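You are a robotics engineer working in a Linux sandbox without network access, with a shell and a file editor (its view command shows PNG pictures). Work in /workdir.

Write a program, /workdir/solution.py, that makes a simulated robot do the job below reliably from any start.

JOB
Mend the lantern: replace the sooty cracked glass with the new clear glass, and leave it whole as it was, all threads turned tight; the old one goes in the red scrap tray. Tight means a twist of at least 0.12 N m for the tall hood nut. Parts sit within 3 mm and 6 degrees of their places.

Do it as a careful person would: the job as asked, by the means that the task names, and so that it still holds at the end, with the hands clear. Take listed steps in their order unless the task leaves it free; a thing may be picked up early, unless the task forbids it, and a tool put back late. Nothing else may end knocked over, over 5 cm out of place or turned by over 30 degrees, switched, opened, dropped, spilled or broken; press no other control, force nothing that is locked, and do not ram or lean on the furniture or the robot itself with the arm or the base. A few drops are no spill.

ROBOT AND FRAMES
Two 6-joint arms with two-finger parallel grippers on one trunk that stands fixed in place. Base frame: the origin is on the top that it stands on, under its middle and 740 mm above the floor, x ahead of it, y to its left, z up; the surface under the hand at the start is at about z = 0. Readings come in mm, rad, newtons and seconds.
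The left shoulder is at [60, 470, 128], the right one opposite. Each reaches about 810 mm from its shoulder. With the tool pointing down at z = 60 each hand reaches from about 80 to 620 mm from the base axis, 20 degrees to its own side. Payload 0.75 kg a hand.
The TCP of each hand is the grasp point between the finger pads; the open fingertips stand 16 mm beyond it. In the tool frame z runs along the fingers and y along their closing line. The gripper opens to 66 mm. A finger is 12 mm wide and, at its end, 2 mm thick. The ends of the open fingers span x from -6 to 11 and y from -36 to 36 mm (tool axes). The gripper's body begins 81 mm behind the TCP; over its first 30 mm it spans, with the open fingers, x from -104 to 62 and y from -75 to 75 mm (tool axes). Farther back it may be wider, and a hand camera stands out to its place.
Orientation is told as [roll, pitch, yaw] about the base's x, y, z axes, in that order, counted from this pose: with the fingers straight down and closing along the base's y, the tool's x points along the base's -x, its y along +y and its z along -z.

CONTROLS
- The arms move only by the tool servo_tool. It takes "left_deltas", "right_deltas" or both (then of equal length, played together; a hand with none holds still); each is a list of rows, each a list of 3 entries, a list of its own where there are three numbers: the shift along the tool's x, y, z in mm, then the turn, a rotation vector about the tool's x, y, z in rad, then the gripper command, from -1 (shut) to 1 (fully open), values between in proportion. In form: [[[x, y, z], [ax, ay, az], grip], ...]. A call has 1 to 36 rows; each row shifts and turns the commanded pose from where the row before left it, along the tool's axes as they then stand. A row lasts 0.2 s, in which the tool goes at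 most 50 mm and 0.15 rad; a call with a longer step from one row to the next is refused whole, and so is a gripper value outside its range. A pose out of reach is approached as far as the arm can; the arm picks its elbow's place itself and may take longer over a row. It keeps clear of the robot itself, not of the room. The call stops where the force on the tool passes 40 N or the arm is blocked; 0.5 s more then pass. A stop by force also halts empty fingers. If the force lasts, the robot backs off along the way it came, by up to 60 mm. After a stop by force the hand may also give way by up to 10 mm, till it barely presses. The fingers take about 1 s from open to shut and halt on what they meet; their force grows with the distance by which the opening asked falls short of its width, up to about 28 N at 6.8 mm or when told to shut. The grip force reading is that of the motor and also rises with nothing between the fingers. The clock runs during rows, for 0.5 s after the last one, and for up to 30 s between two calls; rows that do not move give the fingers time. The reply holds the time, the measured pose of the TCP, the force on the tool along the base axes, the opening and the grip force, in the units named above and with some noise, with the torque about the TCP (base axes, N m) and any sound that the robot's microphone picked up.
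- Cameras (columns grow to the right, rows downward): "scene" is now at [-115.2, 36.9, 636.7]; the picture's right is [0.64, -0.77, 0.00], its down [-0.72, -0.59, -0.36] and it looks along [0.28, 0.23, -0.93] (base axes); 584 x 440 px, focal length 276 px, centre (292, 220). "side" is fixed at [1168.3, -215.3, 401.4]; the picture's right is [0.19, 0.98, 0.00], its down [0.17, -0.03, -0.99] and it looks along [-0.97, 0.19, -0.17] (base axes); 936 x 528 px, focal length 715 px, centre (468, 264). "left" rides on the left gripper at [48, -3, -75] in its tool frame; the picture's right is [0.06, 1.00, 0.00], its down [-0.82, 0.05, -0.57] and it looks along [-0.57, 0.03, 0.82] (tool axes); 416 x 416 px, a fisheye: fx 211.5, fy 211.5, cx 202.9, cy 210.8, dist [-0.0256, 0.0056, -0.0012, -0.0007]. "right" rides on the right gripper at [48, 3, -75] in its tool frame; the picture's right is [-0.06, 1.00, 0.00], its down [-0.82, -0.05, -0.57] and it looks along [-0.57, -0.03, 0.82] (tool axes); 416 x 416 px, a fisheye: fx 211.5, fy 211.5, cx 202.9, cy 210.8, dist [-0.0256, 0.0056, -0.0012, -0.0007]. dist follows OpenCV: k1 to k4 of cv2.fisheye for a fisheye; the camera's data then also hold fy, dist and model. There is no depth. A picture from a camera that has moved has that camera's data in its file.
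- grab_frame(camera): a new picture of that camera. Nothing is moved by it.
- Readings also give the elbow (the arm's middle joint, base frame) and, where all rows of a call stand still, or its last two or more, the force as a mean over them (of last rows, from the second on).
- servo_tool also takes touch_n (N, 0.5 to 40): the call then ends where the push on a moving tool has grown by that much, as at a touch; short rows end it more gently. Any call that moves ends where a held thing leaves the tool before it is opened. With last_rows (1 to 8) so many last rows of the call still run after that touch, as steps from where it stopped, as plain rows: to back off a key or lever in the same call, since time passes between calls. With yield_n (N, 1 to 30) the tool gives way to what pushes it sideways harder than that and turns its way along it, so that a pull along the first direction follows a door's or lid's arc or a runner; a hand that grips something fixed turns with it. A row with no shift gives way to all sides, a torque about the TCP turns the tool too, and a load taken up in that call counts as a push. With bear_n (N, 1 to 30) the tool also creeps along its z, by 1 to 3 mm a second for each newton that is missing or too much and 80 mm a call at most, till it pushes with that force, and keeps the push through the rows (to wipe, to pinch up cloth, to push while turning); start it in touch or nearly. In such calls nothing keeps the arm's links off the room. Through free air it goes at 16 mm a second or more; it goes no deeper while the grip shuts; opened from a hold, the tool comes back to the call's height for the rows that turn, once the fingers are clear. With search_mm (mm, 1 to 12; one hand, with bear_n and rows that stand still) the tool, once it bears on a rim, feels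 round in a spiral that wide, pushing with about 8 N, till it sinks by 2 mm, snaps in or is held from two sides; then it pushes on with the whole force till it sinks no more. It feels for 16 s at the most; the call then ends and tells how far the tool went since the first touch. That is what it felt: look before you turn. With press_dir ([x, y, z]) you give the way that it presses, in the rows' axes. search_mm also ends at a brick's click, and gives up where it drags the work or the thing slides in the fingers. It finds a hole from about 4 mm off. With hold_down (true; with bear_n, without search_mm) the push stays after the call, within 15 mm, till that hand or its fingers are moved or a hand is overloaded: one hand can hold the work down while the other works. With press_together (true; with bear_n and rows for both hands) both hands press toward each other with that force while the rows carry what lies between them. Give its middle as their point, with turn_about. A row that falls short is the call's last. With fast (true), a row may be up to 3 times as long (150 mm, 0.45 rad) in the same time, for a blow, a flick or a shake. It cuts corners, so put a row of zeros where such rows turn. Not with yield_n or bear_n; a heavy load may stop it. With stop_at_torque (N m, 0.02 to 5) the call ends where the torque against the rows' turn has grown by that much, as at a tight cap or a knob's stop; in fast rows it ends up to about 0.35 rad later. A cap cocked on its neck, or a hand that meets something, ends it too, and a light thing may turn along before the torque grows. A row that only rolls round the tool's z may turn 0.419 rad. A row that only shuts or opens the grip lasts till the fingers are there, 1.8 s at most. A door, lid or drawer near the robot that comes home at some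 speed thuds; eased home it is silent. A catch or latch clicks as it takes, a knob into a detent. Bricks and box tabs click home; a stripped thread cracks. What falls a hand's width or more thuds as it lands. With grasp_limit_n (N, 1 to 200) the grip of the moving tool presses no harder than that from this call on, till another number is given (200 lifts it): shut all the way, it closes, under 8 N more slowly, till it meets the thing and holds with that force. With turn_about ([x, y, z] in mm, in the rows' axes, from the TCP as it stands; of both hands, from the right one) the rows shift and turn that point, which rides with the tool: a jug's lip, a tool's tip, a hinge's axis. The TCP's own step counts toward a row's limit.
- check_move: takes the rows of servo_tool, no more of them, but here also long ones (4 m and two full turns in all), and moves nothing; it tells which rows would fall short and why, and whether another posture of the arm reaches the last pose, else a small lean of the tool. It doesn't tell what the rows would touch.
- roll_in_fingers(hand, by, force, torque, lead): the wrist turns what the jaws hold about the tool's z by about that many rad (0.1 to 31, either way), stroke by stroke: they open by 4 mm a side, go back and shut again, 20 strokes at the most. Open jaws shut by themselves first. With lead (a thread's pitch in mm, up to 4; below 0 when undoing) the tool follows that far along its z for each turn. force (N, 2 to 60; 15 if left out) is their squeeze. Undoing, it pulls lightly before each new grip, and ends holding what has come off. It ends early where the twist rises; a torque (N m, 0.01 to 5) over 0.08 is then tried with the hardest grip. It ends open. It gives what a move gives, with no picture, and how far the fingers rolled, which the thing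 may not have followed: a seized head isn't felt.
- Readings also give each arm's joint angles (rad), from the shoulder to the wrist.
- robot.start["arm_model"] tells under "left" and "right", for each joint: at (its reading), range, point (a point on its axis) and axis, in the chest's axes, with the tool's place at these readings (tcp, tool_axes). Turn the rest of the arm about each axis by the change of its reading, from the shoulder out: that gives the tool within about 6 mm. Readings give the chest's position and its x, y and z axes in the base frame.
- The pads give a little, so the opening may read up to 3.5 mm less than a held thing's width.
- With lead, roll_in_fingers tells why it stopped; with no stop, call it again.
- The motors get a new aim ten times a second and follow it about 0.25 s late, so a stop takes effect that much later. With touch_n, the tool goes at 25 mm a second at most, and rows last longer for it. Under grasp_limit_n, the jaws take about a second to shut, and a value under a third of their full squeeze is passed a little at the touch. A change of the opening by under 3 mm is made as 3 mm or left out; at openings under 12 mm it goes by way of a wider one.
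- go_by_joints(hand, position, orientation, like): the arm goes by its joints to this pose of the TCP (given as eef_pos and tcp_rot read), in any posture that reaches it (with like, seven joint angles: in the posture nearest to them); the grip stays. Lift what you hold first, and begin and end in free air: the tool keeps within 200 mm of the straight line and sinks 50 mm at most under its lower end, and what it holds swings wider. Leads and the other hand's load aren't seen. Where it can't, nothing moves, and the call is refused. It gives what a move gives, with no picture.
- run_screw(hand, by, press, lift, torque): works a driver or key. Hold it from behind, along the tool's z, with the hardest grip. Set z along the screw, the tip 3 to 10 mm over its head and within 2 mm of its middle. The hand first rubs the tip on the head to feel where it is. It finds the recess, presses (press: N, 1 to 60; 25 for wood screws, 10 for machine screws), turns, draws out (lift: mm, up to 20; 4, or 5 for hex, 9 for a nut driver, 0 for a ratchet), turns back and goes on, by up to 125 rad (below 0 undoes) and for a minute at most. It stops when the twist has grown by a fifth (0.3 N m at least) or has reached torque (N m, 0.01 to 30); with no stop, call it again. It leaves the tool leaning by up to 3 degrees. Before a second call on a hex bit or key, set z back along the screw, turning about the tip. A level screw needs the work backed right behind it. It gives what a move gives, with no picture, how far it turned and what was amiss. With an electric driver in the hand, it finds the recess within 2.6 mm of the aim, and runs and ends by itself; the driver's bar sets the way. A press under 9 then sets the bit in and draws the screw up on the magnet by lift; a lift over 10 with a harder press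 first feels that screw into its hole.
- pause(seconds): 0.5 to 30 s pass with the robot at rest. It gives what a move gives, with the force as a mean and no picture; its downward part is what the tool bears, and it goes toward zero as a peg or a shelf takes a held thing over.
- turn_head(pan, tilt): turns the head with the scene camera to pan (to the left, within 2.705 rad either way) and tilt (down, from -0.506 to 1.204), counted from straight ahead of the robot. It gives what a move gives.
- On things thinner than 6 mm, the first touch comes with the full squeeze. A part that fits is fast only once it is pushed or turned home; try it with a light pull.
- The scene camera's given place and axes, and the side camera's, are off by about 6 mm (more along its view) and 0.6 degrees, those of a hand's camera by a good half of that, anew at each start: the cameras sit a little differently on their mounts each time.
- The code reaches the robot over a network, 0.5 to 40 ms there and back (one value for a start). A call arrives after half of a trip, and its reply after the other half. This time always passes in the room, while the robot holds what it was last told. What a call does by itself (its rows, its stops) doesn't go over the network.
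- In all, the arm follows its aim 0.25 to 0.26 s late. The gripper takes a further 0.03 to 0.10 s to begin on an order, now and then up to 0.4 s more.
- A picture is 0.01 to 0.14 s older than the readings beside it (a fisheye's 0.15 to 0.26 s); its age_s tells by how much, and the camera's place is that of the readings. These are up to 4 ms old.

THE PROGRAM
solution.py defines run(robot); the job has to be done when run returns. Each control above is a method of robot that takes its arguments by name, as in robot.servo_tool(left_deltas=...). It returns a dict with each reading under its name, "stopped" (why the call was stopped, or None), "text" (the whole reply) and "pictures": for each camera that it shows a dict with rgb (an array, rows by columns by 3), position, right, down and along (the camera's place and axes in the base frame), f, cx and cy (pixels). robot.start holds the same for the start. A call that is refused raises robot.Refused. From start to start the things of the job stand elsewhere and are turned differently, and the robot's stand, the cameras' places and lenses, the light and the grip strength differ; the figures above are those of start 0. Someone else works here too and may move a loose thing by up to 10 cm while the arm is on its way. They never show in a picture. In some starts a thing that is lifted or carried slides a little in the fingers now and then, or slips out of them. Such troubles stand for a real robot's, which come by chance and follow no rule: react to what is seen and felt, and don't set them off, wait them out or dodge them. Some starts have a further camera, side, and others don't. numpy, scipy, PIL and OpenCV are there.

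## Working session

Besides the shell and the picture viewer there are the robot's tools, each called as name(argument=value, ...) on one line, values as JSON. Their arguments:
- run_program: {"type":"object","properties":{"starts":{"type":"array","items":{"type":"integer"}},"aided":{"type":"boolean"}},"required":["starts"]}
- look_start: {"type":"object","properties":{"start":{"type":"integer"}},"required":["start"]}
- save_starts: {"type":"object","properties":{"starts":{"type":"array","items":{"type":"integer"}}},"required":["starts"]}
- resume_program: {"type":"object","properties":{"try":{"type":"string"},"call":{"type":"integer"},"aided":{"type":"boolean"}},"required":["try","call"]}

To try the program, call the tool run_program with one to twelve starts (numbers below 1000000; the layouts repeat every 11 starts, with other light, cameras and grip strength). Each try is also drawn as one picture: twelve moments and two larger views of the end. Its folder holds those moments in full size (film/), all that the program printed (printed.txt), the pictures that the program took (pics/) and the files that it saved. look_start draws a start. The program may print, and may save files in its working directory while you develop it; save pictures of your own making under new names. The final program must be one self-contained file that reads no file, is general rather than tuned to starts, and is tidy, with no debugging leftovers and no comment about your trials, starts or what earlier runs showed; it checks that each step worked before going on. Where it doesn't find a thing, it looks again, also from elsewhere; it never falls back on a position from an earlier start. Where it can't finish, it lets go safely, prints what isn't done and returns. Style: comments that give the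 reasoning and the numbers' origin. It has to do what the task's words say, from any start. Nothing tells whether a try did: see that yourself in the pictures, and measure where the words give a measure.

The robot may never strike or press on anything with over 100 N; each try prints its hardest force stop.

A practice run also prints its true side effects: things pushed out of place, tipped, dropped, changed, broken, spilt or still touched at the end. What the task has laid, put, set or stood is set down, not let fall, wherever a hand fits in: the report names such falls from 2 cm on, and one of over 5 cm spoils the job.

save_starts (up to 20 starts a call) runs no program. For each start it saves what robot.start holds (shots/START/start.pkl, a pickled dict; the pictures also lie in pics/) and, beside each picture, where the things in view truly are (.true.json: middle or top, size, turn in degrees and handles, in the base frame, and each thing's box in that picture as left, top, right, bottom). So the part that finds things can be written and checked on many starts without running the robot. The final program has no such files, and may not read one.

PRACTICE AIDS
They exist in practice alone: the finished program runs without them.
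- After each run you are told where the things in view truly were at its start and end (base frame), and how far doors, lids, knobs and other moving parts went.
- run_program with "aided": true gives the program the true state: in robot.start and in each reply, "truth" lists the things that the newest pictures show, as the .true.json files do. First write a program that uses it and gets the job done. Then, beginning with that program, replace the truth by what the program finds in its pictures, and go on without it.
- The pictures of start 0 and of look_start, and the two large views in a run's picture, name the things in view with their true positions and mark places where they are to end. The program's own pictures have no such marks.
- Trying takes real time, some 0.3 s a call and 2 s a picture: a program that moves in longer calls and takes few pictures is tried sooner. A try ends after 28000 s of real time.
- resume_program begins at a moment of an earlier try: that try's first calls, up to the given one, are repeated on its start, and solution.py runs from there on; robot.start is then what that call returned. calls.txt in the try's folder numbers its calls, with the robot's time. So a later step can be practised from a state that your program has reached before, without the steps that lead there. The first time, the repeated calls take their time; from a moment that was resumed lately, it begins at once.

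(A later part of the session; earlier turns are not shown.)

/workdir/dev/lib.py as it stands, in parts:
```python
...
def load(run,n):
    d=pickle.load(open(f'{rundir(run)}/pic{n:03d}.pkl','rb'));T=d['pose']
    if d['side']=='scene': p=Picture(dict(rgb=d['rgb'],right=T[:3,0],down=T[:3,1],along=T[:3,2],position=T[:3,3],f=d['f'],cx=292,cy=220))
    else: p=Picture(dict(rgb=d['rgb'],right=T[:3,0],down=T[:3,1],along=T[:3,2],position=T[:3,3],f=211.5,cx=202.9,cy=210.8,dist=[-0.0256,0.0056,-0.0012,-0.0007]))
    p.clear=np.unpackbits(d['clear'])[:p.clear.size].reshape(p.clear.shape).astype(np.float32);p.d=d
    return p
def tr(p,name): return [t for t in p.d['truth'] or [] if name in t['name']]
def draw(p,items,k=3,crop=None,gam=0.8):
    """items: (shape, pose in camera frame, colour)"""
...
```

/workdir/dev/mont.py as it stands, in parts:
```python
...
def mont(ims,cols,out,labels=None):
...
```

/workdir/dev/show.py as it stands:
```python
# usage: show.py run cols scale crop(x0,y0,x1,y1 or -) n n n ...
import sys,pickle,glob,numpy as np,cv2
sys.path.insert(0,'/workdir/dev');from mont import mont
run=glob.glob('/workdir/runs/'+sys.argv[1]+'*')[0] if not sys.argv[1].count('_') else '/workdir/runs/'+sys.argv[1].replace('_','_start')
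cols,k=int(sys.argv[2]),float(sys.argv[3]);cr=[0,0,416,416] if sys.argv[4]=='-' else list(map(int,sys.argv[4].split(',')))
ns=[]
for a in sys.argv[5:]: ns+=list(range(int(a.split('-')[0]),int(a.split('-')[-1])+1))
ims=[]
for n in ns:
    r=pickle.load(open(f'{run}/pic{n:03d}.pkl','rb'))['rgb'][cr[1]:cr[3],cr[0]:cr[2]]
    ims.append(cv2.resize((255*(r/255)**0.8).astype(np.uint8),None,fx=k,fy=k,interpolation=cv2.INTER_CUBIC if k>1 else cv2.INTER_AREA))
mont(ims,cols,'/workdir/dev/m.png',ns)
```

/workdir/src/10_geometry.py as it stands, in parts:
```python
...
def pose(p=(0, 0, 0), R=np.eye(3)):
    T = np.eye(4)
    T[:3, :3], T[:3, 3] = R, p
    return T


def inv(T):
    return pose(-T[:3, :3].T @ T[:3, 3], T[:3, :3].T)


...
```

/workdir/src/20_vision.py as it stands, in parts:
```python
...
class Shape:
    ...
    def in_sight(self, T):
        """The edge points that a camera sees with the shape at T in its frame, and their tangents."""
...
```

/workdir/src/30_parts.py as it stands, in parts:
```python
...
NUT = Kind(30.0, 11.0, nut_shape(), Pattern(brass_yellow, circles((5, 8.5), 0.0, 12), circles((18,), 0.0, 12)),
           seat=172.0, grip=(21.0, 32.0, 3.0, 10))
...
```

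```bash
cd /workdir; grep -A18 "time_s" runs/014_start3/log.txt | head -22 | cut -c1-150; sed -n '/STEP 6/,$p' runs/014_start3/log.txt | grep -v "  cal \|sight tray" | cut -c1-250 | head -150
```

```text
[3 5s p0] time_s: 5.4
left_eef_pos: [300.5, 470.3, 327.5]
left_tcp_rot: [-0.007, 0.003, 0.0]
left_wrist_force: [5.0, -0.5, 5.7]
left_mean force: [5.82, 0.01, 5.58]
left_ft_torque: [0.06, 0.21, 0.01]
left_gripper_width: 65.9
left_gripper_force: 0.1
left_joint angles: [-0.007, -0.335, 0.0, 1.58, 0.007, 1.902, -0.005]
left_elbow: [17.0, 469.9, 431.1]
right_eef_pos: [300.8, -470.1, 325.7]
right_tcp_rot: [0.0, 0.009, 0.003]
right_wrist_force: [-1.5, -0.1, -1.1]
right_mean force: [-1.38, 0.14, -1.24]
right_ft_torque: [-0.06, -0.13, -0.04]
right_gripper_width: 65.9
right_gripper_force: 0.0
right_joint angles: [0.0, -0.333, 0.0, 1.585, 0.0, 1.901, -0.003]
right_elbow: [18.1, -470.2, 431.1]
[373 462s p49] STEP 6 put the old glass in the tray real 1010 cpu 14
[373 462s p49] bring old glass left [150. -10.]
[376 470s p50] near lantern 0.77 368 [ 0.1 -0.4 -0.3  0.4 -0.   0.1] [ 71.3 152.8 148.4]
[376 470s p50]   own old glass 0.78 167 [-0.   0.  -0.  -0.2  0.1 -0. ]
[376 470s p50] grip old glass 0.65 0.00 0.00
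[380 474s p51] near lantern 0.76 337 [-0.3  0.4  0.5 -0.3  0.2 -0. ] [ 71.5 153.3 148.9]
[380 474s p51]   own old glass 0.81 167 [-0.   0.   0.  -0.1  0.  -0. ]
[386 482s p51] shut p [ 72.9 153.9 127. ] tilt [-0.6  0.3] roll 0.51 F [ 0.  -6.4  0.3] tw -0.011 w 57.80 9.40
[389 488s p52]   held old glass 0.87 117 [-0.6  1.5  0.3 -0.  -1.4  0. ] 57.80
[392 495s p53]   held old glass 0.82 117 [-0.  -0.  -0.   0.1 -0.1 -0. ] 57.80
[402 503s p53]   steered [-0.3 -0.6 -2.8] [ 0.1 -0.1  0. ]
[407 507s p53]   pushes [-1.2 -2.3  1.8  0.3  2.4  1.5  2.1  1.8  2.2  4.6  5.5] [18.1 16.3 13.  12.1 10.5  7.7  6.3  2.8  2.8  1.8  1.6 -0. ]
[407 507s p53] lowered -0.3216998353863687 p [151.3 -10.7  60.4] tilt [-0.8  1.3] roll 0.12 F [ 0.2 -1.8  5.5] tw -0.017 w 57.80 9.90
[411 512s p54] near old glass 0.84 167 [ 0.6  0.1  0.1 -0.2  0.8  0. ] [151.4 -10.7  69.8]
[411 512s p54] left old glass [151.4 -10.7  69.8] -0.00 T(150,-12,70 y106 t0)
[411 512s p54] bring old glass right tray
[421 524s p57] fingers 3 [ 1.6 -1.3 -8.4]
[442 562s p64] near tray 1.00 136 [-0.  -0.5 -0.   0.2 -0.3  0. ] [ 224.7 -243.4   24.9]
[445 567s p65] near old glass 0.15 167 [ -0.6  -8.3  -1.7 -13.4  -1.4  -0.1] [143.2 -12.3  68.1]
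[445 567s p65] far old glass 0.91 167 [136.  -16.3  73.1] 1.43
[445 567s p65] grip old glass 0.17 0.00 0.00
[449 572s p66] near old glass 0.85 167 [-0.4 -0.4  0.4 -0.7  0.3  0. ] [136.4 -16.8  73.5]
[456 580s p66] shut p [136.5 -16.9  66.1] tilt [-0.3 -0.8] roll -0.02 F [-1.  -7.   1.1] tw 0.008 w 57.30 9.20
[459 583s p67]   held old glass 0.91 120 [ 0.7 -0.3 -0.3  0.1 -0.7  0. ] 57.30
[462 589s p68]   held old glass 0.91 120 [ 0.1  0.1 -0.1 -0.2 -0.   0. ] 57.30
[462 589s p68] near tray 0.94 95 [-1.9  1.7  0.  -0.8  0.2  0.6] [ 224.  -245.8   24.9]
[465 592s p69]   held old glass 0.93 121 [-0. -0.  0.  0. -0.  0.] 57.30
[472 598s p69]   steered [-0.2 -0.3 -1.2] [ 0.2  0.2 -0.2]
[474 599s p69]   pushes [2.3 2.8 1.7 2.6 3.5 6.8 8.9] [12.9 11.9  9.3  6.8  5.1  3.6  1.2  1.2]
[474 599s p69] lowered 0.3445702505039776 p [ 224.4 -245.6   67.4] tilt [ 0.3 -0.5] roll -0.12 F [-2.5 -3.2  8.9] tw 0.010 w 57.30 8.50
[478 603s p70] near old glass 0.83 167 [0.2 0.4 0.7 1.  1.3 0. ] [ 224.6 -244.5   75. ]
[478 603s p70] left old glass [ 224.6 -244.5   75. ] 0.00 T(239,-241,74 y86 t0)
[478 603s p70] STEP 7 put on the new glass real 1221 cpu 26
[478 603s p70] bring new glass left lantern
[483 622s p71] near new glass 0.39 167 [-6.6  1.8 -0.1  2.   0.7 -0. ] [-231.6  186.8   77.9]
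[483 622s p71] far new glass 0.87 167 [-237.2  183.8   77.8] 2.46
[483 622s p71] grip new glass 0.55 0.00 0.00
[487 630s p72] near new glass 0.93 167 [-0.2  0.3 -0.   0.6 -1.5  0. ] [-236.9  183.8   77.8]
[493 637s p72] shut p [-237.3  184.    69.6] tilt [0.4 0.5] roll 0.04 F [ 5.   4.9 -0.1] tw -0.006 w 55.80 9.50
[496 640s p73]   held new glass 0.77 115 [-0.2 -0.5  0.5  0.4 -0.3  0. ] 55.80
[499 648s p74]   held new glass 0.78 114 [ 0.  -0.1 -0.1  0.2 -0.2  0. ] 55.80
[499 648s p74] near lantern 0.87 116 [ 0.3 -0.4  0.4  0.1  0.1 -0.1] [ 71.4 152.8 149.3]
[506 657s p75]   held new glass 0.83 115 [-0.1  0.1  0.  -0.3 -0.   0. ] 55.80
[506 657s p75] near lantern 0.73 139 [-0.6  0.3  0.4  0.2  0.6 -0.2] [ 71.4 153.5 149.7]
[510 660s p75]   pushes [-3.5 -2.7 -4.1] [17.9 15.2 13.3]
[510 660s p75] lowered 11.9917426809793 p [ 72.5 151.9 140.1] tilt [-0.6  1.2] roll 0.50 F [-0.7  6.8 -4.1] tw 0.005 w 55.80 9.50
[514 667s p76]   held new glass 0.82 114 [-0.  -0.1 -0.1  0.2 -0.1  0. ] 55.80
[514 667s p76] near lantern 0.92 111 [ 0.3 -0.  -0.4 -0.4 -0.7  0.4] [ 71.6 153.2 149.3]
[518 673s p77]   held new glass 0.80 114 [ 0.  -0.1  0.   0.2  0.1  0. ] 55.80
[518 673s p77] near lantern 0.71 147 [-0.7  0.1  0.3  0.3  0.5 -0.4] [ 71.3 153.9 149.6]
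[526 679s p77]   steered [ 0.1 -0.3 -6.5] [-0.1 -0.  -0.1]
[533 684s p77]   pushes [1.2 1.3 1.8 3.4 3.2 2.8 2.1 3.  2.9 3.  6.6 4.9] [18.9 16.1 13.5 11.7 10.5  9.3  7.7  6.5  5.4  4.1  2.   0.8 -0.3]
[533 684s p77] lowered -0.5250961012722541 p [ 71.5 152.7 127.5] tilt [-0.7  0.4] roll 0.49 F [-0.1 -0.9  4.9] tw 0.004 w 55.80 9.60
[537 688s p78] near lantern 0.71 333 [ 0.9 -1.   0.1  0.1 -0.2  0. ] [ 70.9 152.6 149.6]
[537 688s p78]   own new glass 0.78 167 [-0.2 -0.1 -0.3 -0.1  0.  -0. ]
[537 688s p78] left new glass [ 70.7 152.8 136.3] -0.32 T(67,150,136 y133 t0)
[537 688s p78] STEP 8 put on the collar real 1367 cpu 33
[537 688s p78] bring collar left lantern
[540 694s p79] near collar 0.90 288 [ 0.   0.3 -0.5 -0.3  0.1 -0.2] [390.7  99.5  18.3]
[540 694s p79] grip collar 0.69 0.00 0.00
[544 699s p80] near collar 0.86 272 [-0.4  0.1  0.1  0.3 -0.   0.1] [390.6  99.8  18.4]
[546 703s p80] shut p [390.  100.3  18.1] tilt [-0.4  0. ] roll -0.16 F [-1.2  1.3  2.1] tw 0.008 w 37.40 9.40
[549 706s p81]   held collar 0.89 226 [-0.1 -0.3  0.4  0.  -0.3 -0.1] 37.40
[552 712s p82]   held collar 0.81 226 [-0.  -0.1 -0.   0.2  0.1 -0.1] 37.40
[552 712s p82] near lantern 0.80 137 [ 0.   0.3  0.1 -0.5 -0.1 -1. ] [ 71.2 152.7 149.7]
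[563 721s p82]   steered [  0.3   0.4 -14.2] [-0.   0.1 -0.2]
[574 729s p82]   pushes [-2.3  1.9  1.8  3.2  3.1  4.8  5.4  3.6  5.7  5.3  3.4  4.2 10.4] [22.6 19.4 17.1 16.4 14.2 14.1 13.  11.1  9.8  7.3  6.2  3.4  1.8  0. ]
[574 729s p82] lowered -0.7514570267667295 p [ 71.7 153.  154.3] tilt [-0.8  0.2] roll 0.49 F [ 0.2 -2.6 10.4] tw 0.025 w 37.60 9.90
[578 732s p83] near lantern 0.79 363 [ 0.2  1.5  0.2 -0.1 -0.3  1.3] [ 72.5 153.3 149.9]
[578 732s p83]   own collar 0.83 268 [-0.  -0.1 -0.8  0.4 -0.2 -0.1]
[578 732s p83] left collar [ 72.5 153.3 155.1] -0.77 T(69,151,155 y120 t0)
[578 732s p83] STEP 9 put on the hood real 1451 cpu 34
[578 732s p83] bring hood left lantern
[581 737s p84] near hood 0.97 169 [ 0.4  0.1  0.   0.2  0.2 -0.2] [270.1 199.6  29.5]
[581 737s p84] grip hood 0.61 0.00 0.00
[585 740s p85] near hood 0.92 158 [-0.6  0.   0.   0.1 -0.2  0.3] [269.8 200.2  29.5]
[587 744s p85] shut p [269.9 200.9  22.7] tilt [-0.4  0.4] roll -0.09 F [ 0.1 -0.6  2.8] tw -0.024 w 49.80 12.90
[590 748s p86]   held hood 0.95 141 [-0.   0.8  0.3 -0.1 -0.3  0.1] 49.60
[593 752s p87]   held hood 0.97 141 [-0.1 -0.2 -0.1  0.1 -0.1  0.1] 49.60
[593 752s p87] near lantern 0.82 160 [ 0.2 -0.   0.1  0.2  0.1  0.2] [ 72.6 153.1 150. ]
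[596 755s p87]   steered [  0.1   0.2 -13.4] [-0.  -0.2 -0.1]
[606 762s p87]   pushes [-1.5  3.1  3.4  2.7  3.   4.4  2.8  3.1  2.8  4.8  6.6] [20.1 15.4 13.4 13.4 11.4  9.9  9.   6.7  5.   2.7  0.9  0.1]
[606 762s p87] lowered -0.8728101215170909 p [ 72.3 153.1 161.1] tilt [-1.   0.4] roll 0.50 F [0.6 0.2 6.6] tw -0.004 w 49.80 13.10
[610 766s p88] near lantern 0.88 184 [ 0.2 -0.6  0.4  0.5 -0.1 -0.3] [ 72.3 152.6 150.4]
[610 766s p88]   own hood 0.94 158 [ 0.1  0.3 -0.8 -0.3  0.1  0.3]
[610 766s p88] left hood [ 72.5 152.7 168.6] -0.84 T(69,150,168 y120 t0)
[610 766s p88] STEP 10 put on the first nut real 1518 cpu 35
[613 770s p89] near first nut 0.83 75 [-0.3  0.8 -1.3  0.6  0.2 -0. ] [249.   39.7  29.1]
[613 770s p89] grip first nut 0.12 0.00 0.00
[617 775s p90] near first nut 0.81 81 [-0.7  0.3  1.2  0.2  0.5 -0. ] [249.   40.5  30.3]
[624 782s p90] shut p [249.5  40.3  32.5] tilt [-0.1  0.3] roll 0.04 F [-1.1  2.5  0.5] tw -0.006 w 20.60 8.40
[627 786s p91]   held first nut 0.85 53 [-0.1  0.4 -0.3  0.  -0.2  0. ] 20.60
[630 793s p92]   held first nut 0.92 53 [ 0.1  0.  -0.1 -0.6  0.3 -0. ] 20.60
[630 793s p92] near lantern 0.89 132 [ 0.  -0.2 -0.2 -0.5  0.3 -0.2] [ 72.1 152.5 150.2]
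[638 800s p92]   steered [ 0.3 -0.3 -9.9] [-0.   0.4 -0.1]
[645 805s p92]   pushes [3.3 4.1 3.5 3.7 3.1 2.8 6.9 7.9 5.8] [17.4 12.3 11.2 10.   9.9  9.5  6.9  4.9  4.   2.7]
[645 805s p92] lowered 1.5493309200712702 p [ 96.5 106.8 177.2] tilt [-0.4  0.1] roll 2.73 F [ 1.7 -2.3  5.8] tw -0.102 w 20.20 9.50
[647 806s p93] near lantern 0.75 177 [-0.8 -0.2  0.2  0.5 -0.7  0.9] [ 71.6 153.1 150.5]
[647 806s p93]   own first nut 0.94 51 [ 0.3 -0.5  2.7 -0.1  0.1  0. ]
[650 811s p94] near lantern 0.69 185 [ 1.4  1.2  0.3 -0.7  0.1 -1.9] [ 73.3 152.5 150.8]
[650 811s p94]   own first nut 0.96 51 [-0.5 -0.1  2.   0.1  0.2 -0. ]
[650 811s p94] on T(94,105,176 y144 t0) T(208,79,30 y-36 t0)
[650 811s p94] STEP 11 tighten the first nut real 1606 cpu 36
[654 816s p95] near lantern 0.82 221 [-0.5 -0.2 -0.2  0.6  0.1  0.3] [ 72.9 152.8 150.7]
[654 816s p95]   own first nut 0.89 84 [ 0.2 -0.3  2.6 -0.1 -0.1  0. ]
[658 821s p95] gripped first nut miss 0.61 rise 2.58 w 20.30 T(94,105,176 y144 t0) T(208,79,30 y-36 t0) T(70,151,149 y119 t0)
[659 824s p95] stroke p [ 97.7 106.7 178.8] tilt [-0.2 -0.1] roll -2.64 F [-1.   3.6  0.9] tw 0.006 w 20.30 4.00
[663 829s p96] near lantern 0.84 219 [ 0.5  0.4 -0.1 -0.1  0.3 -0.6] [ 73.5 152.6 150.6]
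[663 829s p96]   own first nut 0.88 82 [-0.2  0.1  2.2 -0.1 -0.1  0. ]
[665 832s p96] gripped first nut miss 0.10 rise 2.22 w 21.00 T(94,105,175 y-168 t0) T(208,79,30 y-36 t0) T(71,151,149 y119 t0)
[666 836s p96] stroke p [ 98.6 107.5 180.1] tilt [-0.3 -0.4] roll -2.65 F [ 1.6 -7.6 -0.8] tw 0.035 w 20.20 6.70
[670 841s p97] near lantern 0.84 216 [ 0.4  0.6  0.1 -0.  -0.   0.4] [ 74.2 152.5 150.7]
[670 841s p97]   own first nut 0.82 82 [-0.3  0.4  1.3  0.1 -0.1  0. ]
[674 844s p97] gripped first nut miss 0.59 rise 1.34 w 20.50 T(95,105,175 y-122 t0) T(208,79,30 y-36 t0) T(71,151,149 y119 t0)
[677 847s p97] slow 0.042 wind -0.0066
[680 850s p97] slow 0.030 wind -0.0081
[683 853s p97] slow 0.046 wind -0.0073
[686 856s p97] slow 0.023 wind -0.0074
[689 858s p97] slow 0.030 wind -0.0111
[692 861s p97] slow 0.046 wind -0.0060
[695 864s p97] slow 0.039 wind -0.0056
[698 866s p97] slow 0.037 wind -0.0047
[701 869s p97] slow 0.031 wind -0.0025
[704 872s p97] slow 0.051 wind -0.0010
[707 875s p97] slow 0.042 wind -0.0075
[710 877s p97] slow 0.066 wind -0.0029
[714 882s p98] near lantern 0.89 216 [ 3.   2.3  0.1  0.  -0.  -2.9] [ 77.7 150.9 150.7]
[714 882s p98]   own first nut 0.89 82 [-0.1  0.1  1.1 -0.1  0.1 -0. ]
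[719 886s p98] gripped first nut miss 0.23 rise 1.10 w 21.40 T(96,102,174 y30 t0) T(208,79,30 y-36 t0) T(75,149,149 y116 t0)
[725 892s p98] tight 6 0.020 wind 0.0027 [-0.8  6.7  0.2] 7.40
[731 898s p98] tight 6 0.012 wind 0.0053 [-0.3  3.3 -0.2] 7.50
[737 904s p98] tight 6 0.019 wind -0.0047 [-0.3  3.5 -0.2] 7.20
[743 909s p98] tight 6 0.017 wind -0.0062 [0.5 0.2 1.3] 7.30
[749 915s p98] tight 6 0.043 wind -0.0050 [-0.1  3.8 -0.1] 7.10
[755 921s p98] tight 6 0.010 wind -0.0043 [ 0.6 -0.1  1.4] 7.10
[761 927s p98] tight 6 0.017 wind -0.0047 [0.7 0.3 1. ] 6.50
[767 932s p98] tight 6 0.013 wind -0.0057 [ 0.3 -0.3  1.7] 6.90
[769 934s p99] near lantern 0.81 183 [ 0.1 -0.3 -0.1  0.5  0.1 -0. ] [ 77.4 150.7 150.6]
[769 934s p99]   own first nut 0.85 55 [-0.1  0.3  0.5 -0.3 -0.1  0. ]
[769 934s p99] T(96,102,174 y-14 t0) T(208,79,30 y-36 t0) T(75,149,149 y116 t0)
[773 937s p100] near lantern 0.85 216 [ 0.1  0.2 -0.1 -0.4 -0.2  0. ] [ 77.6 150.6 150.5]
[773 937s p100]   own first nut 0.88 82 [-0.1 -0.   0.6 -0.  -0.   0. ]
[778 941s p100] gripped first nut miss 0.57 rise 0.55 w 21.40 T(96,102,174 y-14 t0) T(208,79,30 y-36 t0) T(75,149,149 y116 t0)
[784 947s p100] tight 10 0.022 wind -0.0045 [-1.4  8.  -0.1] 8.60
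[790 953s p100] tight 10 0.030 wind -0.0035 [-0.3  3.4  2.2] 8.30
[796 959s p100] tight 10 0.004 wind -0.0025 [-0.6  1.6  0.7] 8.10
[802 964s p100] tight 10 0.012 wind -0.0062 [-0.6  3.2 -0.2] 7.50
[808 970s p100] tight 10 0.010 wind -0.0022 [-1.4  5.7  0.1] 8.90
[814 976s p100] tight 10 -0.000 wind -0.0012 [-1.2  1.2 -0.2] 9.60
[820 982s p100] tight 10 0.019 wind -0.0058 [-1.  -1.8  1.3] 8.20
```

```bash
cd /workdir && sed -n '/^\[820 /,$p' runs/014_start3/log.txt | grep -v "  cal \|sight tray\|near lantern\|File\|\^\^" | cut -c1-200 | head -52; echo; echo START1;  sed -n '/STEP 2/,$p' runs/014_start1/log.txt | grep -v "File\|\^\^" | cut -c1-170 | tail -42
```

```text
[820 982s p100] tight 10 0.019 wind -0.0058 [-1.  -1.8  1.3] 8.20
[826 988s p100] tight 10 0.032 wind -0.0076 [-0.8 -1.1  1.2] 8.10
[828 989s p101]   own first nut 0.90 51 [-0.2  0.1  0.4 -0.1  0.   0. ]
[828 989s p101] T(97,101,174 y-44 t0) T(208,79,30 y-36 t0) T(75,148,149 y116 t0)
[832 992s p102]   own first nut 0.87 83 [-0.  -0.1  0.5  0.2 -0.1  0. ]
[836 996s p102] gripped first nut miss 0.30 rise 0.53 w 19.70 T(97,101,174 y-44 t0) T(208,79,30 y-36 t0) T(75,148,149 y116 t0)
[842 1001s p102] tight 20 0.048 wind -0.0066 [-1.3  6.1 -0. ] 19.40
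[848 1007s p102] tight 20 0.012 wind 0.0023 [-0.7  1.1  1. ] 18.90
[854 1013s p102] tight 20 0.041 wind -0.0095 [-1.1  6.2  0.1] 18.60
[860 1019s p102] tight 20 0.003 wind -0.0040 [-0.2 -2.   2.4] 19.10
[866 1024s p102] tight 20 0.038 wind -0.0012 [ 0.3 -1.2  2. ] 19.10
[872 1030s p102] tight 20 0.015 wind 0.0007 [-0.3  2.5 -0. ] 19.70
[878 1036s p102] tight 20 0.036 wind -0.0067 [-0.4  3.  -0.1] 19.10
[884 1042s p102] tight 20 0.025 wind -0.0024 [-0.7  2.5  0.2] 18.70
[886 1043s p103]   own first nut 0.98 49 [-0.2  0.1  0.2 -0.1 -0.  -0. ]
[886 1043s p103] T(97,101,174 y-60 t0) T(208,79,30 y-36 t0) T(75,148,149 y116 t0)
[888 1046s p103] STEP 12 put on the second nut real 2369 cpu 38
[891 1052s p104] near second nut 0.92 75 [-0.2  0.5 -0.7 -0.2  0.3 -0. ] [210.1  79.5  29.8]
[891 1052s p104] grip second nut 2.45 0.00 0.00
[895 1055s p105] near second nut 0.91 80 [-0.7  0.   0.3 -0.1  0.1 -0. ] [209.9  80.1  30.1]
[903 1063s p105] shut p [210.8  79.8  32.2] tilt [ 0.4 -0. ] roll 0.05 F [-1.5  3.5 -0.2] tw -0.002 w 20.00 8.90
[906 1067s p106]   held second nut 0.87 52 [ 1.9  0.8 -0.1  0.1  0.2  0. ] 20.00
[910 1078s p107]   held second nut 0.94 52 [ 0.1 -0.  -0.2 -0.   0.   0. ] 20.00
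[915 1082s p107]   steered [ 0.2  0.1 -9.7] [ 0.1 -0.  -0.2]
[920 1086s p107]   pushes [2.1 2.3 2.8 3.7 6.6 7.6] [14.9 11.6  9.7  9.7  8.5  7.9  6. ]
[920 1086s p107] lowered 5.301235958421643 p [ 53.  192.8 180.4] tilt [0.3 0.2] roll 2.79 F [-0.9 -3.   7.6] tw -0.008 w 20.00 9.50
[922 1087s p108]   own second nut 0.76 50 [ 0.6 -0.7  6.5  0.1  0.1 -0. ]
[925 1091s p109]   own second nut 0.86 50 [ 0.2 -0.   6.9  0.1  0.2  0. ]
[925 1091s p109] on T(97,101,174 y-60 t0) T(47,192,179 y139 t1)
[925 1091s p109] STEP 13 tighten the second nut real 2455 cpu 39
[929 1097s p110] far lantern 0.53 168 [ 78.  149.4 149.9] 0.21
[934 1106s p111]   own second nut 0.23 71 [ 0.4  0.5  6.5  0.   0.  -0. ]
[938 1114s p112]   own second nut 0.22 82 [-1.4 -0.2  7.6  0.1  0.1  0. ]
[946 1120s p113] far lantern 0.55 168 [ 77.9 149.6 150. ] 0.42
[951 1130s p114]   own second nut 0.27 60 [ 0.9 -0.4  4.5 -0.   0.   0. ]
[955 1137s p115]   own second nut 0.20 80 [ 0.2  0.7 14.4  0.   0.  -0. ]
[961 1142s p116] far lantern 0.52 172 [ 77.8 149.5 150. ] 0.56
[966 1152s p117]   own second nut 0.21 61 [ 0.6 -0.5  3.1  0.  -0.  -0. ]
[970 1159s p118]   own second nut 0.31 81 [ 0.4  0.1 12.6 -0.1 -0.   0. ]
[976 1164s p119] far lantern 0.52 159 [ 77.9 149.3 149.9] 0.70
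[981 1174s p120]   own second nut 0.17 59 [ 0.7 -0.1  4.3 -0.  -0.  -0. ]
[985 1181s p121]   own second nut 0.25 80 [-0.8 -0.1  8.8  0.   0.1 -0. ]
[991 1187s p122] far lantern 0.53 168 [ 78.  149.3 150.2] 0.37
[993 1189s p122] Traceback (most recent call last):
    step()
    angle = self.grip_nut(arm, nut, 1, 6)
    raise Trouble("the %s cannot be gripped" % nut.name)
<run_path>.Trouble: the second nut cannot be gripped


START1
[171 230s p24] lift test 0.00 7.49
[176 237s p25] near lantern 0.79 293 [-0.4 -0.6 -0.9  1.   0.5  2. ] [170.5  -2.9 148.7]
[176 237s p25]   own first nut 0.85 85 [ 0.   0.   5.6 -0.  -0.2 -0. ]
[179 240s p25] gripped first nut miss 0.34 rise 5.64 w 20.20 T(216,-26,177 y60 t0) T(129,31,172 y146 t0) T(173,4,149 y146 t0)
[180 242s p25] STOP servo_tool {} stopped in row 5 (left hand): the held thing left the tool; the commanded pose is now the measured one
[182 243s p26] near lantern 0.92 107 [ 0.6 -2.5  0.4 -0.1 -0.1 -2. ] [169.6  -5.3 149.1]
[182 243s p26]   own first nut 0.00 2 [ 0.  -0.   5.6  0.  -0.   0. ]
[185 245s p27] near lantern 0.95 107 [-0.2 -0.  -0.2  0.1 -0.   0.2] [169.5  -5.2 148.9]
[185 245s p27]   own first nut 0.00 1 [ 0.  -0.   5.6  0.   0.  -0. ]
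[185 245s p27] lift test 0.00 5.68
[189 252s p28] near lantern 0.92 173 [ 0.3  0.4  0.3 -0.3  0.1 -1.1] [170.   -5.1 149.2]
[189 252s p28]   own first nut 0.00 0 [ 0.  -0.   2.6 -0.  -0.  -0. ]
[193 260s p29] near lantern 0.85 301 [ 0.2 -0.4 -0.7  0.2  0.1  0. ] [169.9  -5.5 148.4]
[193 260s p29]   own first nut 0.95 79 [ 0.2  0.   6.2 -0.1 -0.1  0. ]
[195 262s p29] STOP servo_tool {'touch_n': 20} stopped in row 4 (left hand): the force on the tool changed by as much as was asked; the commanded pose now lies on the row
[200 271s p30] near lantern 0.90 204 [ 0.   0.3  0.8 -0.1 -0.  -0.1] [170.1  -5.3 149.2]
[200 271s p30]   own first nut 0.86 22 [-0.6  0.2  5.1 -0.  -0.  -0. ]
[204 279s p31] near lantern 0.85 305 [-0.2 -0.2 -0.6  0.1 -0.1  0.1] [169.8  -5.3 148.6]
[204 279s p31]   own first nut 0.87 79 [ 0.3  0.   5.7  0.1 -0.1 -0. ]
[207 282s p31] STOP servo_tool {'touch_n': 20} stopped in row 6 (left hand): the force on the tool changed by as much as was asked; the commanded pose now lies on the row
[212 291s p32] near lantern 0.89 211 [ 0.1  0.5  0.3 -0.2  0.1 -0.1] [170.1  -4.9 148.9]
[212 291s p32]   own first nut 0.94 32 [-0.1  0.1  4.6  0.2 -0.1 -0. ]
[216 299s p33] near lantern 0.87 308 [-0.1 -0.6 -0.4  0.1 -0.3 -0. ] [169.6  -5.4 148.5]
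[216 299s p33]   own first nut 0.95 81 [ 0.3  0.   5.3 -0.  -0.1  0. ]
[218 301s p33] STOP servo_tool {'touch_n': 20} stopped in row 3 (left hand): the force on the tool changed by as much as was asked; the commanded pose now lies on the row
[223 310s p34] near lantern 0.89 220 [ 0.   0.4  0.5 -0.   0.4  0.1] [169.9  -5.1 149. ]
[223 310s p34]   own first nut 0.91 35 [ 0.1 -0.   4.   0.  -0.  -0. ]
[227 318s p35] near lantern 0.85 305 [-0.  -0.3 -0.5  0.  -0.5 -0. ] [169.7  -5.3 148.6]
[227 318s p35]   own first nut 0.89 79 [ 0.4 -0.   5.   0.1 -0.1 -0. ]
[230 321s p35] STOP servo_tool {'touch_n': 20} stopped in row 4 (left hand): the force on the tool changed by as much as was asked; the commanded pose now lies on the row
[235 330s p36] near lantern 0.92 212 [ 0.2  0.3  0.5 -0.1  0.4  0.1] [170.   -5.2 149.1]
[235 330s p36]   own first nut 0.83 29 [-0.8  0.3  5.6  0.2 -0.1 -0. ]
[239 338s p37] near lantern 0.82 302 [ 0.  -0.2 -0.6  0.2 -0.1 -0.1] [169.9  -5.3 148.5]
[239 338s p37]   own first nut 0.87 79 [ 0.3  0.   6.1  0.1 -0.1  0. ]
[241 340s p37] STOP servo_tool {'touch_n': 20} stopped in row 4 (left hand): the force on the tool changed by as much as was asked; the commanded pose now lies on the row
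[243 342s p37] Traceback (most recent call last):
    step()
    self.unscrew(self.main, nut)
    angle = self.grip_nut(arm, nut, 0, NUT.squeeze)
    raise Trouble("the %s cannot be gripped" % nut.name)
<run_path>.Trouble: the first nut cannot be gripped
```

```bash
cd /workdir && sed -n '/^\[1[56][0-9] /,/^\[176/p' runs/014_start1/log.txt | cut -c1-170; cd dev; python3 show.py 014_1 6 1.6 110,170,310,350 21-32; cp m.png m1.png;  python3 show.py 014_3 6 1.6 110,170,310,350 105-110; python3 -c "
from PIL import Image
a,b=Image.open('m1.png'),Image.open('m.png');c=Image.new('RGB',(a.width,a.height+b.height));c.paste(a,(0,0));c.paste(b,(0,a.height));c.save('m.png')"
```

```text
[151 205s p21] near lantern 0.83 293 [-0.1  1.   0.2 -0.2 -0.1  0.5] [170.   -2.8 148.8]
[151 205s p21]   own first nut 0.90 82 [ 0.3 -0.   4.5  0.  -0.1  0. ]
[156 210s p21] gripped first nut miss 0.42 rise 4.50 w 21.40 T(215,-26,176 y173 t0) T(129,31,172 y146 t0) T(173,4,149 y146 t0)
[161 219s p22] near lantern 0.83 288 [ 0.4  0.   0.1  0.2 -0.2 -0.3] [170.3  -3.  148.9]
[161 219s p22]   own first nut 0.82 80 [ 0.2 -0.   4.8 -0.1 -0.1 -0. ]
[165 223s p22] gripped first nut miss 0.60 rise 4.82 w 20.50 T(215,-27,177 y116 t0) T(129,31,172 y146 t0) T(173,4,149 y146 t0)
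[168 227s p23] near lantern 0.75 185 [-0.4  0.3  0.6 -0.5 -0.4  0.9] [170.1  -2.5 149.5]
[168 227s p23]   own first nut 0.92 50 [ 0.2 -0.4  5.6  0.2  0.2  0. ]
[171 230s p24] near lantern 0.64 188 [ 1.   0.5  0.1 -0.7  0.4 -2.6] [171.2  -2.7 149.6]
[171 230s p24]   own first nut 0.22 54 [-0.9  0.7  3.1 -0.1 -0.1 -0. ]
[171 230s p24] lift test 0.00 7.49
[176 237s p25] near lantern 0.79 293 [-0.4 -0.6 -0.9  1.   0.5  2. ] [170.5  -2.9 148.7]
```

View /workdir/dev/m.png

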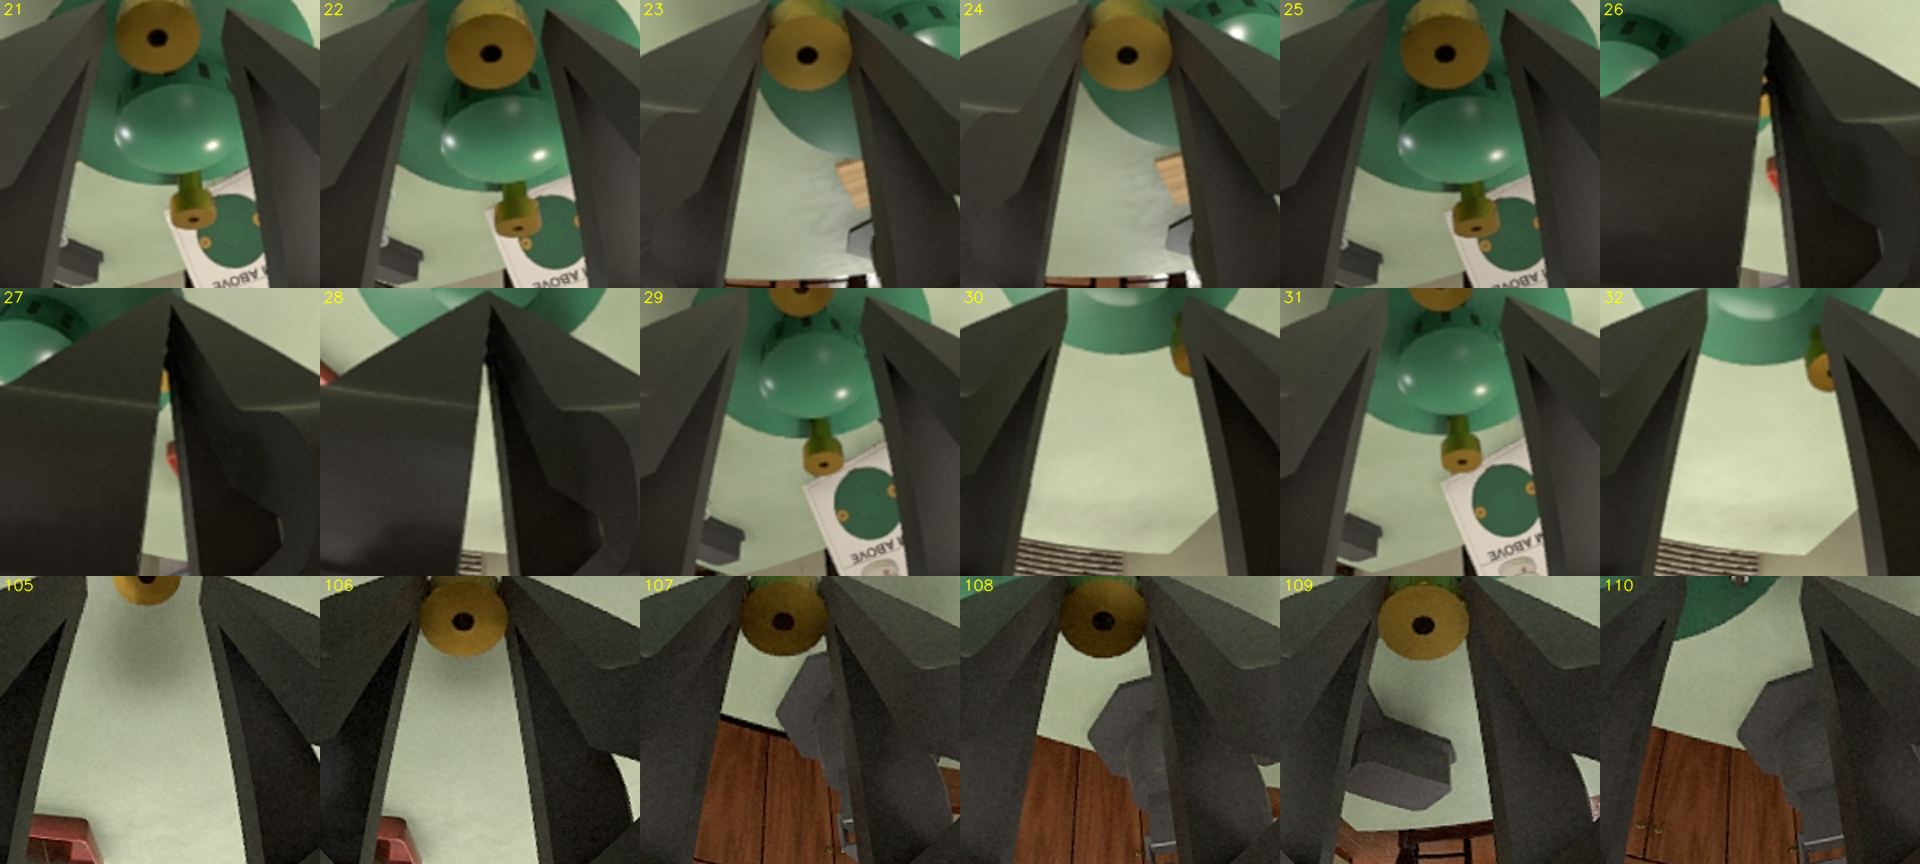

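```bash
cd /workdir/dev && cat > t13.py <<'EOF'
from lib import *
for run,ns in (('014_1',range(22,30)),('014_3',range(105,112))):
  for n in ns:
    p=load(run,n);T=p.pose@inv(p.d['mount']);print(run,n,T[:3,3],np.degrees(T[:2,2]),p.d['width'],[(t['centre'],t['tilt']) for t in tr(p,'nut')])
ims=[]
for n in (91,92,93,106,107,108):
    p=load('014_3',n);g=inv(p.d['mount'])@p.d['grasp'];L=inv(p.pose)@p.d['things']['lantern'][0]
    ims.append(draw(p,[(NUT.shape.in_sight(g)[0][::2],g,(255,0,0))],5,[160,120,250,220]))
mont(ims,3,'m.png')
EOF
python3 t13.py; cd ..; echo START0; tail -22 runs/014_start0/log.txt | grep -v "File\|\^\^"| cut -c1-170;  echo START10; sed -n '/STEP 5/,$p' runs/014_start10/log.txt | grep -v "File\|\^\^\|  cal" | cut -c1-170 | head -40
```

```text
014_1 22 [213.49 -30.77 176.56] [-0.11  0.65] 32.2 [([215.0, -27.0, 162.0], 0), ([129.0, 31.0, 157.0], 0)]
014_1 23 [213.59 -31.28 179.26] [0.05 0.19] 20.0 [([215.0, -26.0, 164.0], 0), ([129.0, 31.0, 157.0], 0)]
014_1 24 [213.23 -30.58 186.74] [0.16 0.13] 20.0 [([215.0, -25.0, 171.0], 0), ([129.0, 31.0, 157.0], 0)]
014_1 25 [213.48 -31.98 177.97] [ 0.07 -0.05] 32.0 [([216.0, -26.0, 162.0], 0), ([129.0, 31.0, 157.0], 0)]
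014_1 26 [224.43 -28.86 182.49] [ 0.65 -0.5 ] 0.0 [([213.0, -31.0, 162.0], 0), ([130.0, 31.0, 157.0], 0)]
014_1 27 [223.97 -28.55 188.17] [ 0.73 -0.38] 0.0 [([213.0, -31.0, 162.0], 0), ([130.0, 31.0, 157.0], 0)]
014_1 28 [167.65  -6.41 218.84] [-0.01  0.3 ] 0.0 [([213.0, -31.0, 162.0], 0), ([130.0, 31.0, 157.0], 0)]
014_1 29 [211.31 -36.21 211.9 ] [ 0.27 -0.96] 32.0 [([213.0, -31.0, 162.0], 0), ([130.0, 31.0, 157.0], 0)]
014_3 105 [208.61  80.81  59.72] [-0.06 -0.08] 31.7 [([97.0, 101.0, 159.0], 0), ([208.0, 79.0, 15.0], 0)]
014_3 106 [210.6   80.35  64.47] [0.1  0.87] 20.0 [([97.0, 101.0, 159.0], 0), ([209.0, 79.0, 48.0], 1)]
014_3 107 [ 62.92 213.41 198.11] [ 0.32 -0.35] 20.0 [([97.0, 101.0, 159.0], 0), ([59.0, 212.0, 181.0], 1)]
014_3 108 [ 52.96 192.8  180.31] [0.28 0.21] 20.0 [([97.0, 101.0, 159.0], 0), ([49.0, 192.0, 164.0], 4)]
014_3 109 [ 51.47 193.92 179.26] [0.13 0.45] 20.0 [([97.0, 101.0, 159.0], 0), ([47.0, 192.0, 164.0], 1)]
014_3 110 [ 52.89 194.11 177.86] [0.29 0.65] 32.0 [([97.0, 101.0, 159.0], 0), ([28.0, 176.0, 152.0], 90)]
014_3 111 [ 78.02 148.62 225.49] [0.16 0.08] 32.0 [([97.0, 101.0, 159.0], 0), ([28.0, 176.0, 152.0], 90)]
START0
[139 183s p20]   own first nut 0.85 54 [-0.   0.2  4.2 -0.2  0.1  0. ]
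[142 186s p21] near lantern 0.73 192 [ 0.  -0.9  0.1  0.9  0.1 -1. ] [  6.4 188.3 149.3]
[142 186s p21]   own first nut 0.89 54 [ 0.3  2.6  8.6 -0.2  0.1  0. ]
[142 186s p21] lift test 4.34 4.60
[145 188s p22]   held first nut 0.89 54 [ 0.   0.1 -0.1 -1.1 -0.3  0. ] 21.40
[145 188s p22] Traceback (most recent call last):
    step()
    if not self.leave(self.main, self.parking(self.main, nut)):
    self.room.travel(arm, tool(top))
    if not arm.follow(self.route(arm, goal)):
    raise Trouble("the %s arm has no clear way" % arm.side)
<run_path>.Trouble: the left arm has no clear way

START10
[343 446s p44] STEP 5 take off the collar real 958 cpu 13
[343 446s p44] bring collar right [ 320. -440.]
[346 452s p45] near lantern 0.77 391 [ 0.  -0.1 -0.2 -0.4 -0.3 -0.1] [144.4 -33.3 149. ]
[346 452s p45]   own collar 0.76 280 [ 0.   0.  -0.1  0.  -0.  -0.1]
[346 452s p45] grip collar 1.34 -3.14 0.00
[350 458s p46] near lantern 0.69 363 [ 0.1  0.2  0.2  0.4  0.2 -0.1] [144.6 -33.1 149.2]
[350 458s p46]   own collar 0.69 267 [ 0.   0.   0.  -0.1 -0.1 -0.1]
[355 464s p46] shut p [144.6 -33.7 157.1] tilt [-0.3 -0.3] roll -1.25 F [-0.6 -3.3  0.9] tw 0.091 w 37.40 12.20
[358 467s p47]   held collar 0.63 230 [ 0.2 -0.5  0.2 -0.2  0.9  0.1] 37.40
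[359 476s p47] STOP servo_tool {} stopped in row 35 (right hand): the held thing left the tool; the commanded pose is now the measured one
[363 479s p48]   held collar 0.37 148 [ -3.8  -4.5 -20.   -2.2  -5.2  -2.3] 0.00
[370 486s p48]   steered [ 0.5 -0.9 -0.9] [ 0.3 -0.3  0.2]
[374 488s p48]   pushes [2.6 3.7 4.  2.5 3.4 1.5 2.7 3.2 6.8] [12.1 10.   8.2  7.1  5.6  4.2  0.9  0.9 -0.1 -1.8]
[374 488s p48] lowered -2.394062003981432 p [ 321.8 -438.5   18.3] tilt [-0.9 -0. ] roll 0.09 F [ 0.2 -1.8  6.8] tw 0.009 w 0.00 19.20
[378 497s p49] near collar 0.27 152 [-4.2 -1.7  1.6 -0.1  0.2  0.2] [ 326.  -436.8   18.2]
[378 497s p49] far collar 0.32 122 [ 332.3 -426.3   16.4] 0.41
[381 503s p50] near collar 0.23 211 [-1.2 -0.6  2.7 -0.2 -0.  -3.8] [ 323.  -437.8   19.3]
[381 503s p50] far collar 0.36 108 [ 350.4 -440.2   23.8] 0.08
[384 509s p51] near collar 0.26 124 [ 4.7 -0.8  1.8 -0.2 -0.1  5.5] [ 317.1 -437.6   18.4]
[384 509s p51] far collar 0.34 131 [ 447.7 -425.5   18.7] 0.19
[387 516s p52] near collar 0.15 288 [ 0.5 -3.2  1.9 -0.2 -0.1  2.8] [ 321.2 -435.2   18.5]
[387 516s p52] far collar 0.32 107 [ 362.5 -322.1   19.3] 0.07
[390 526s p53] near collar 0.13 288 [-4.6  3.3  2.9 -0.1  0.1 -1.6] [ 326.3 -441.8   19.5]
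[390 526s p53] far collar 0.42 104 [ 376.3 -549.9   19.3] 0.04
[393 534s p54] near collar 0.17 288 [-2.6 -0.1  2.2 -0.5  0.1  3.1] [ 324.3 -438.3   18.8]
[393 534s p54] far collar 0.36 105 [ 441.3 -427.9   20.4] 0.15
[396 541s p55] near collar 0.22 139 [-1.8  5.6  2.7 -0.2  0.  -1.7] [ 323.5 -444.    19.3]
[396 541s p55] far collar 0.38 87 [ 371.  -321.2   19.6] 0.08
[399 547s p56] near collar 0.11 172 [ 5.9 -7.4  2.2 -0.2  0.1  3.9] [ 315.8 -431.    18.8]
[399 547s p56] far collar 0.31 83 [ 391.3 -537.5   19.1] 0.15
[402 557s p57] near collar 0.16 207 [-2.8 -4.3  4.1  0.2  0.5  3.4] [ 324.5 -434.2   20.7]
[402 557s p57] far collar 0.61 71 [ 322.4 -397.8   18.8] 1.02
[402 557s p57] left collar [ 322.4 -397.8   18.8] -0.00 T(322,-447,77 y96 t0)
[402 557s p57] STEP 6 put the old glass in the tray real 1142 cpu 35
[402 557s p57] bring old glass right tray
[405 566s p58] near tray 0.84 114 [-7.9 -4.4  0.9 -0.3  0.   2.4] [ 219.  -226.2   25.9]
[408 571s p59] near lantern 0.25 338 [-1.5 -4.   0.3  1.9 -1.   4. ] [141.3 -35.8 149.5]
[408 571s p59] far lantern 0.29 234 [ 87.8   5.6 145.2] 1.46
[411 577s p60] near lantern 0.26 205 [-4.4 -0.8 -1.1 -0.1 -0.6 -5.4] [140.5 -31.6 148.2]
[411 577s p60] far lantern 0.36 160 [222.4 -21.6 147.5] 0.99
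```

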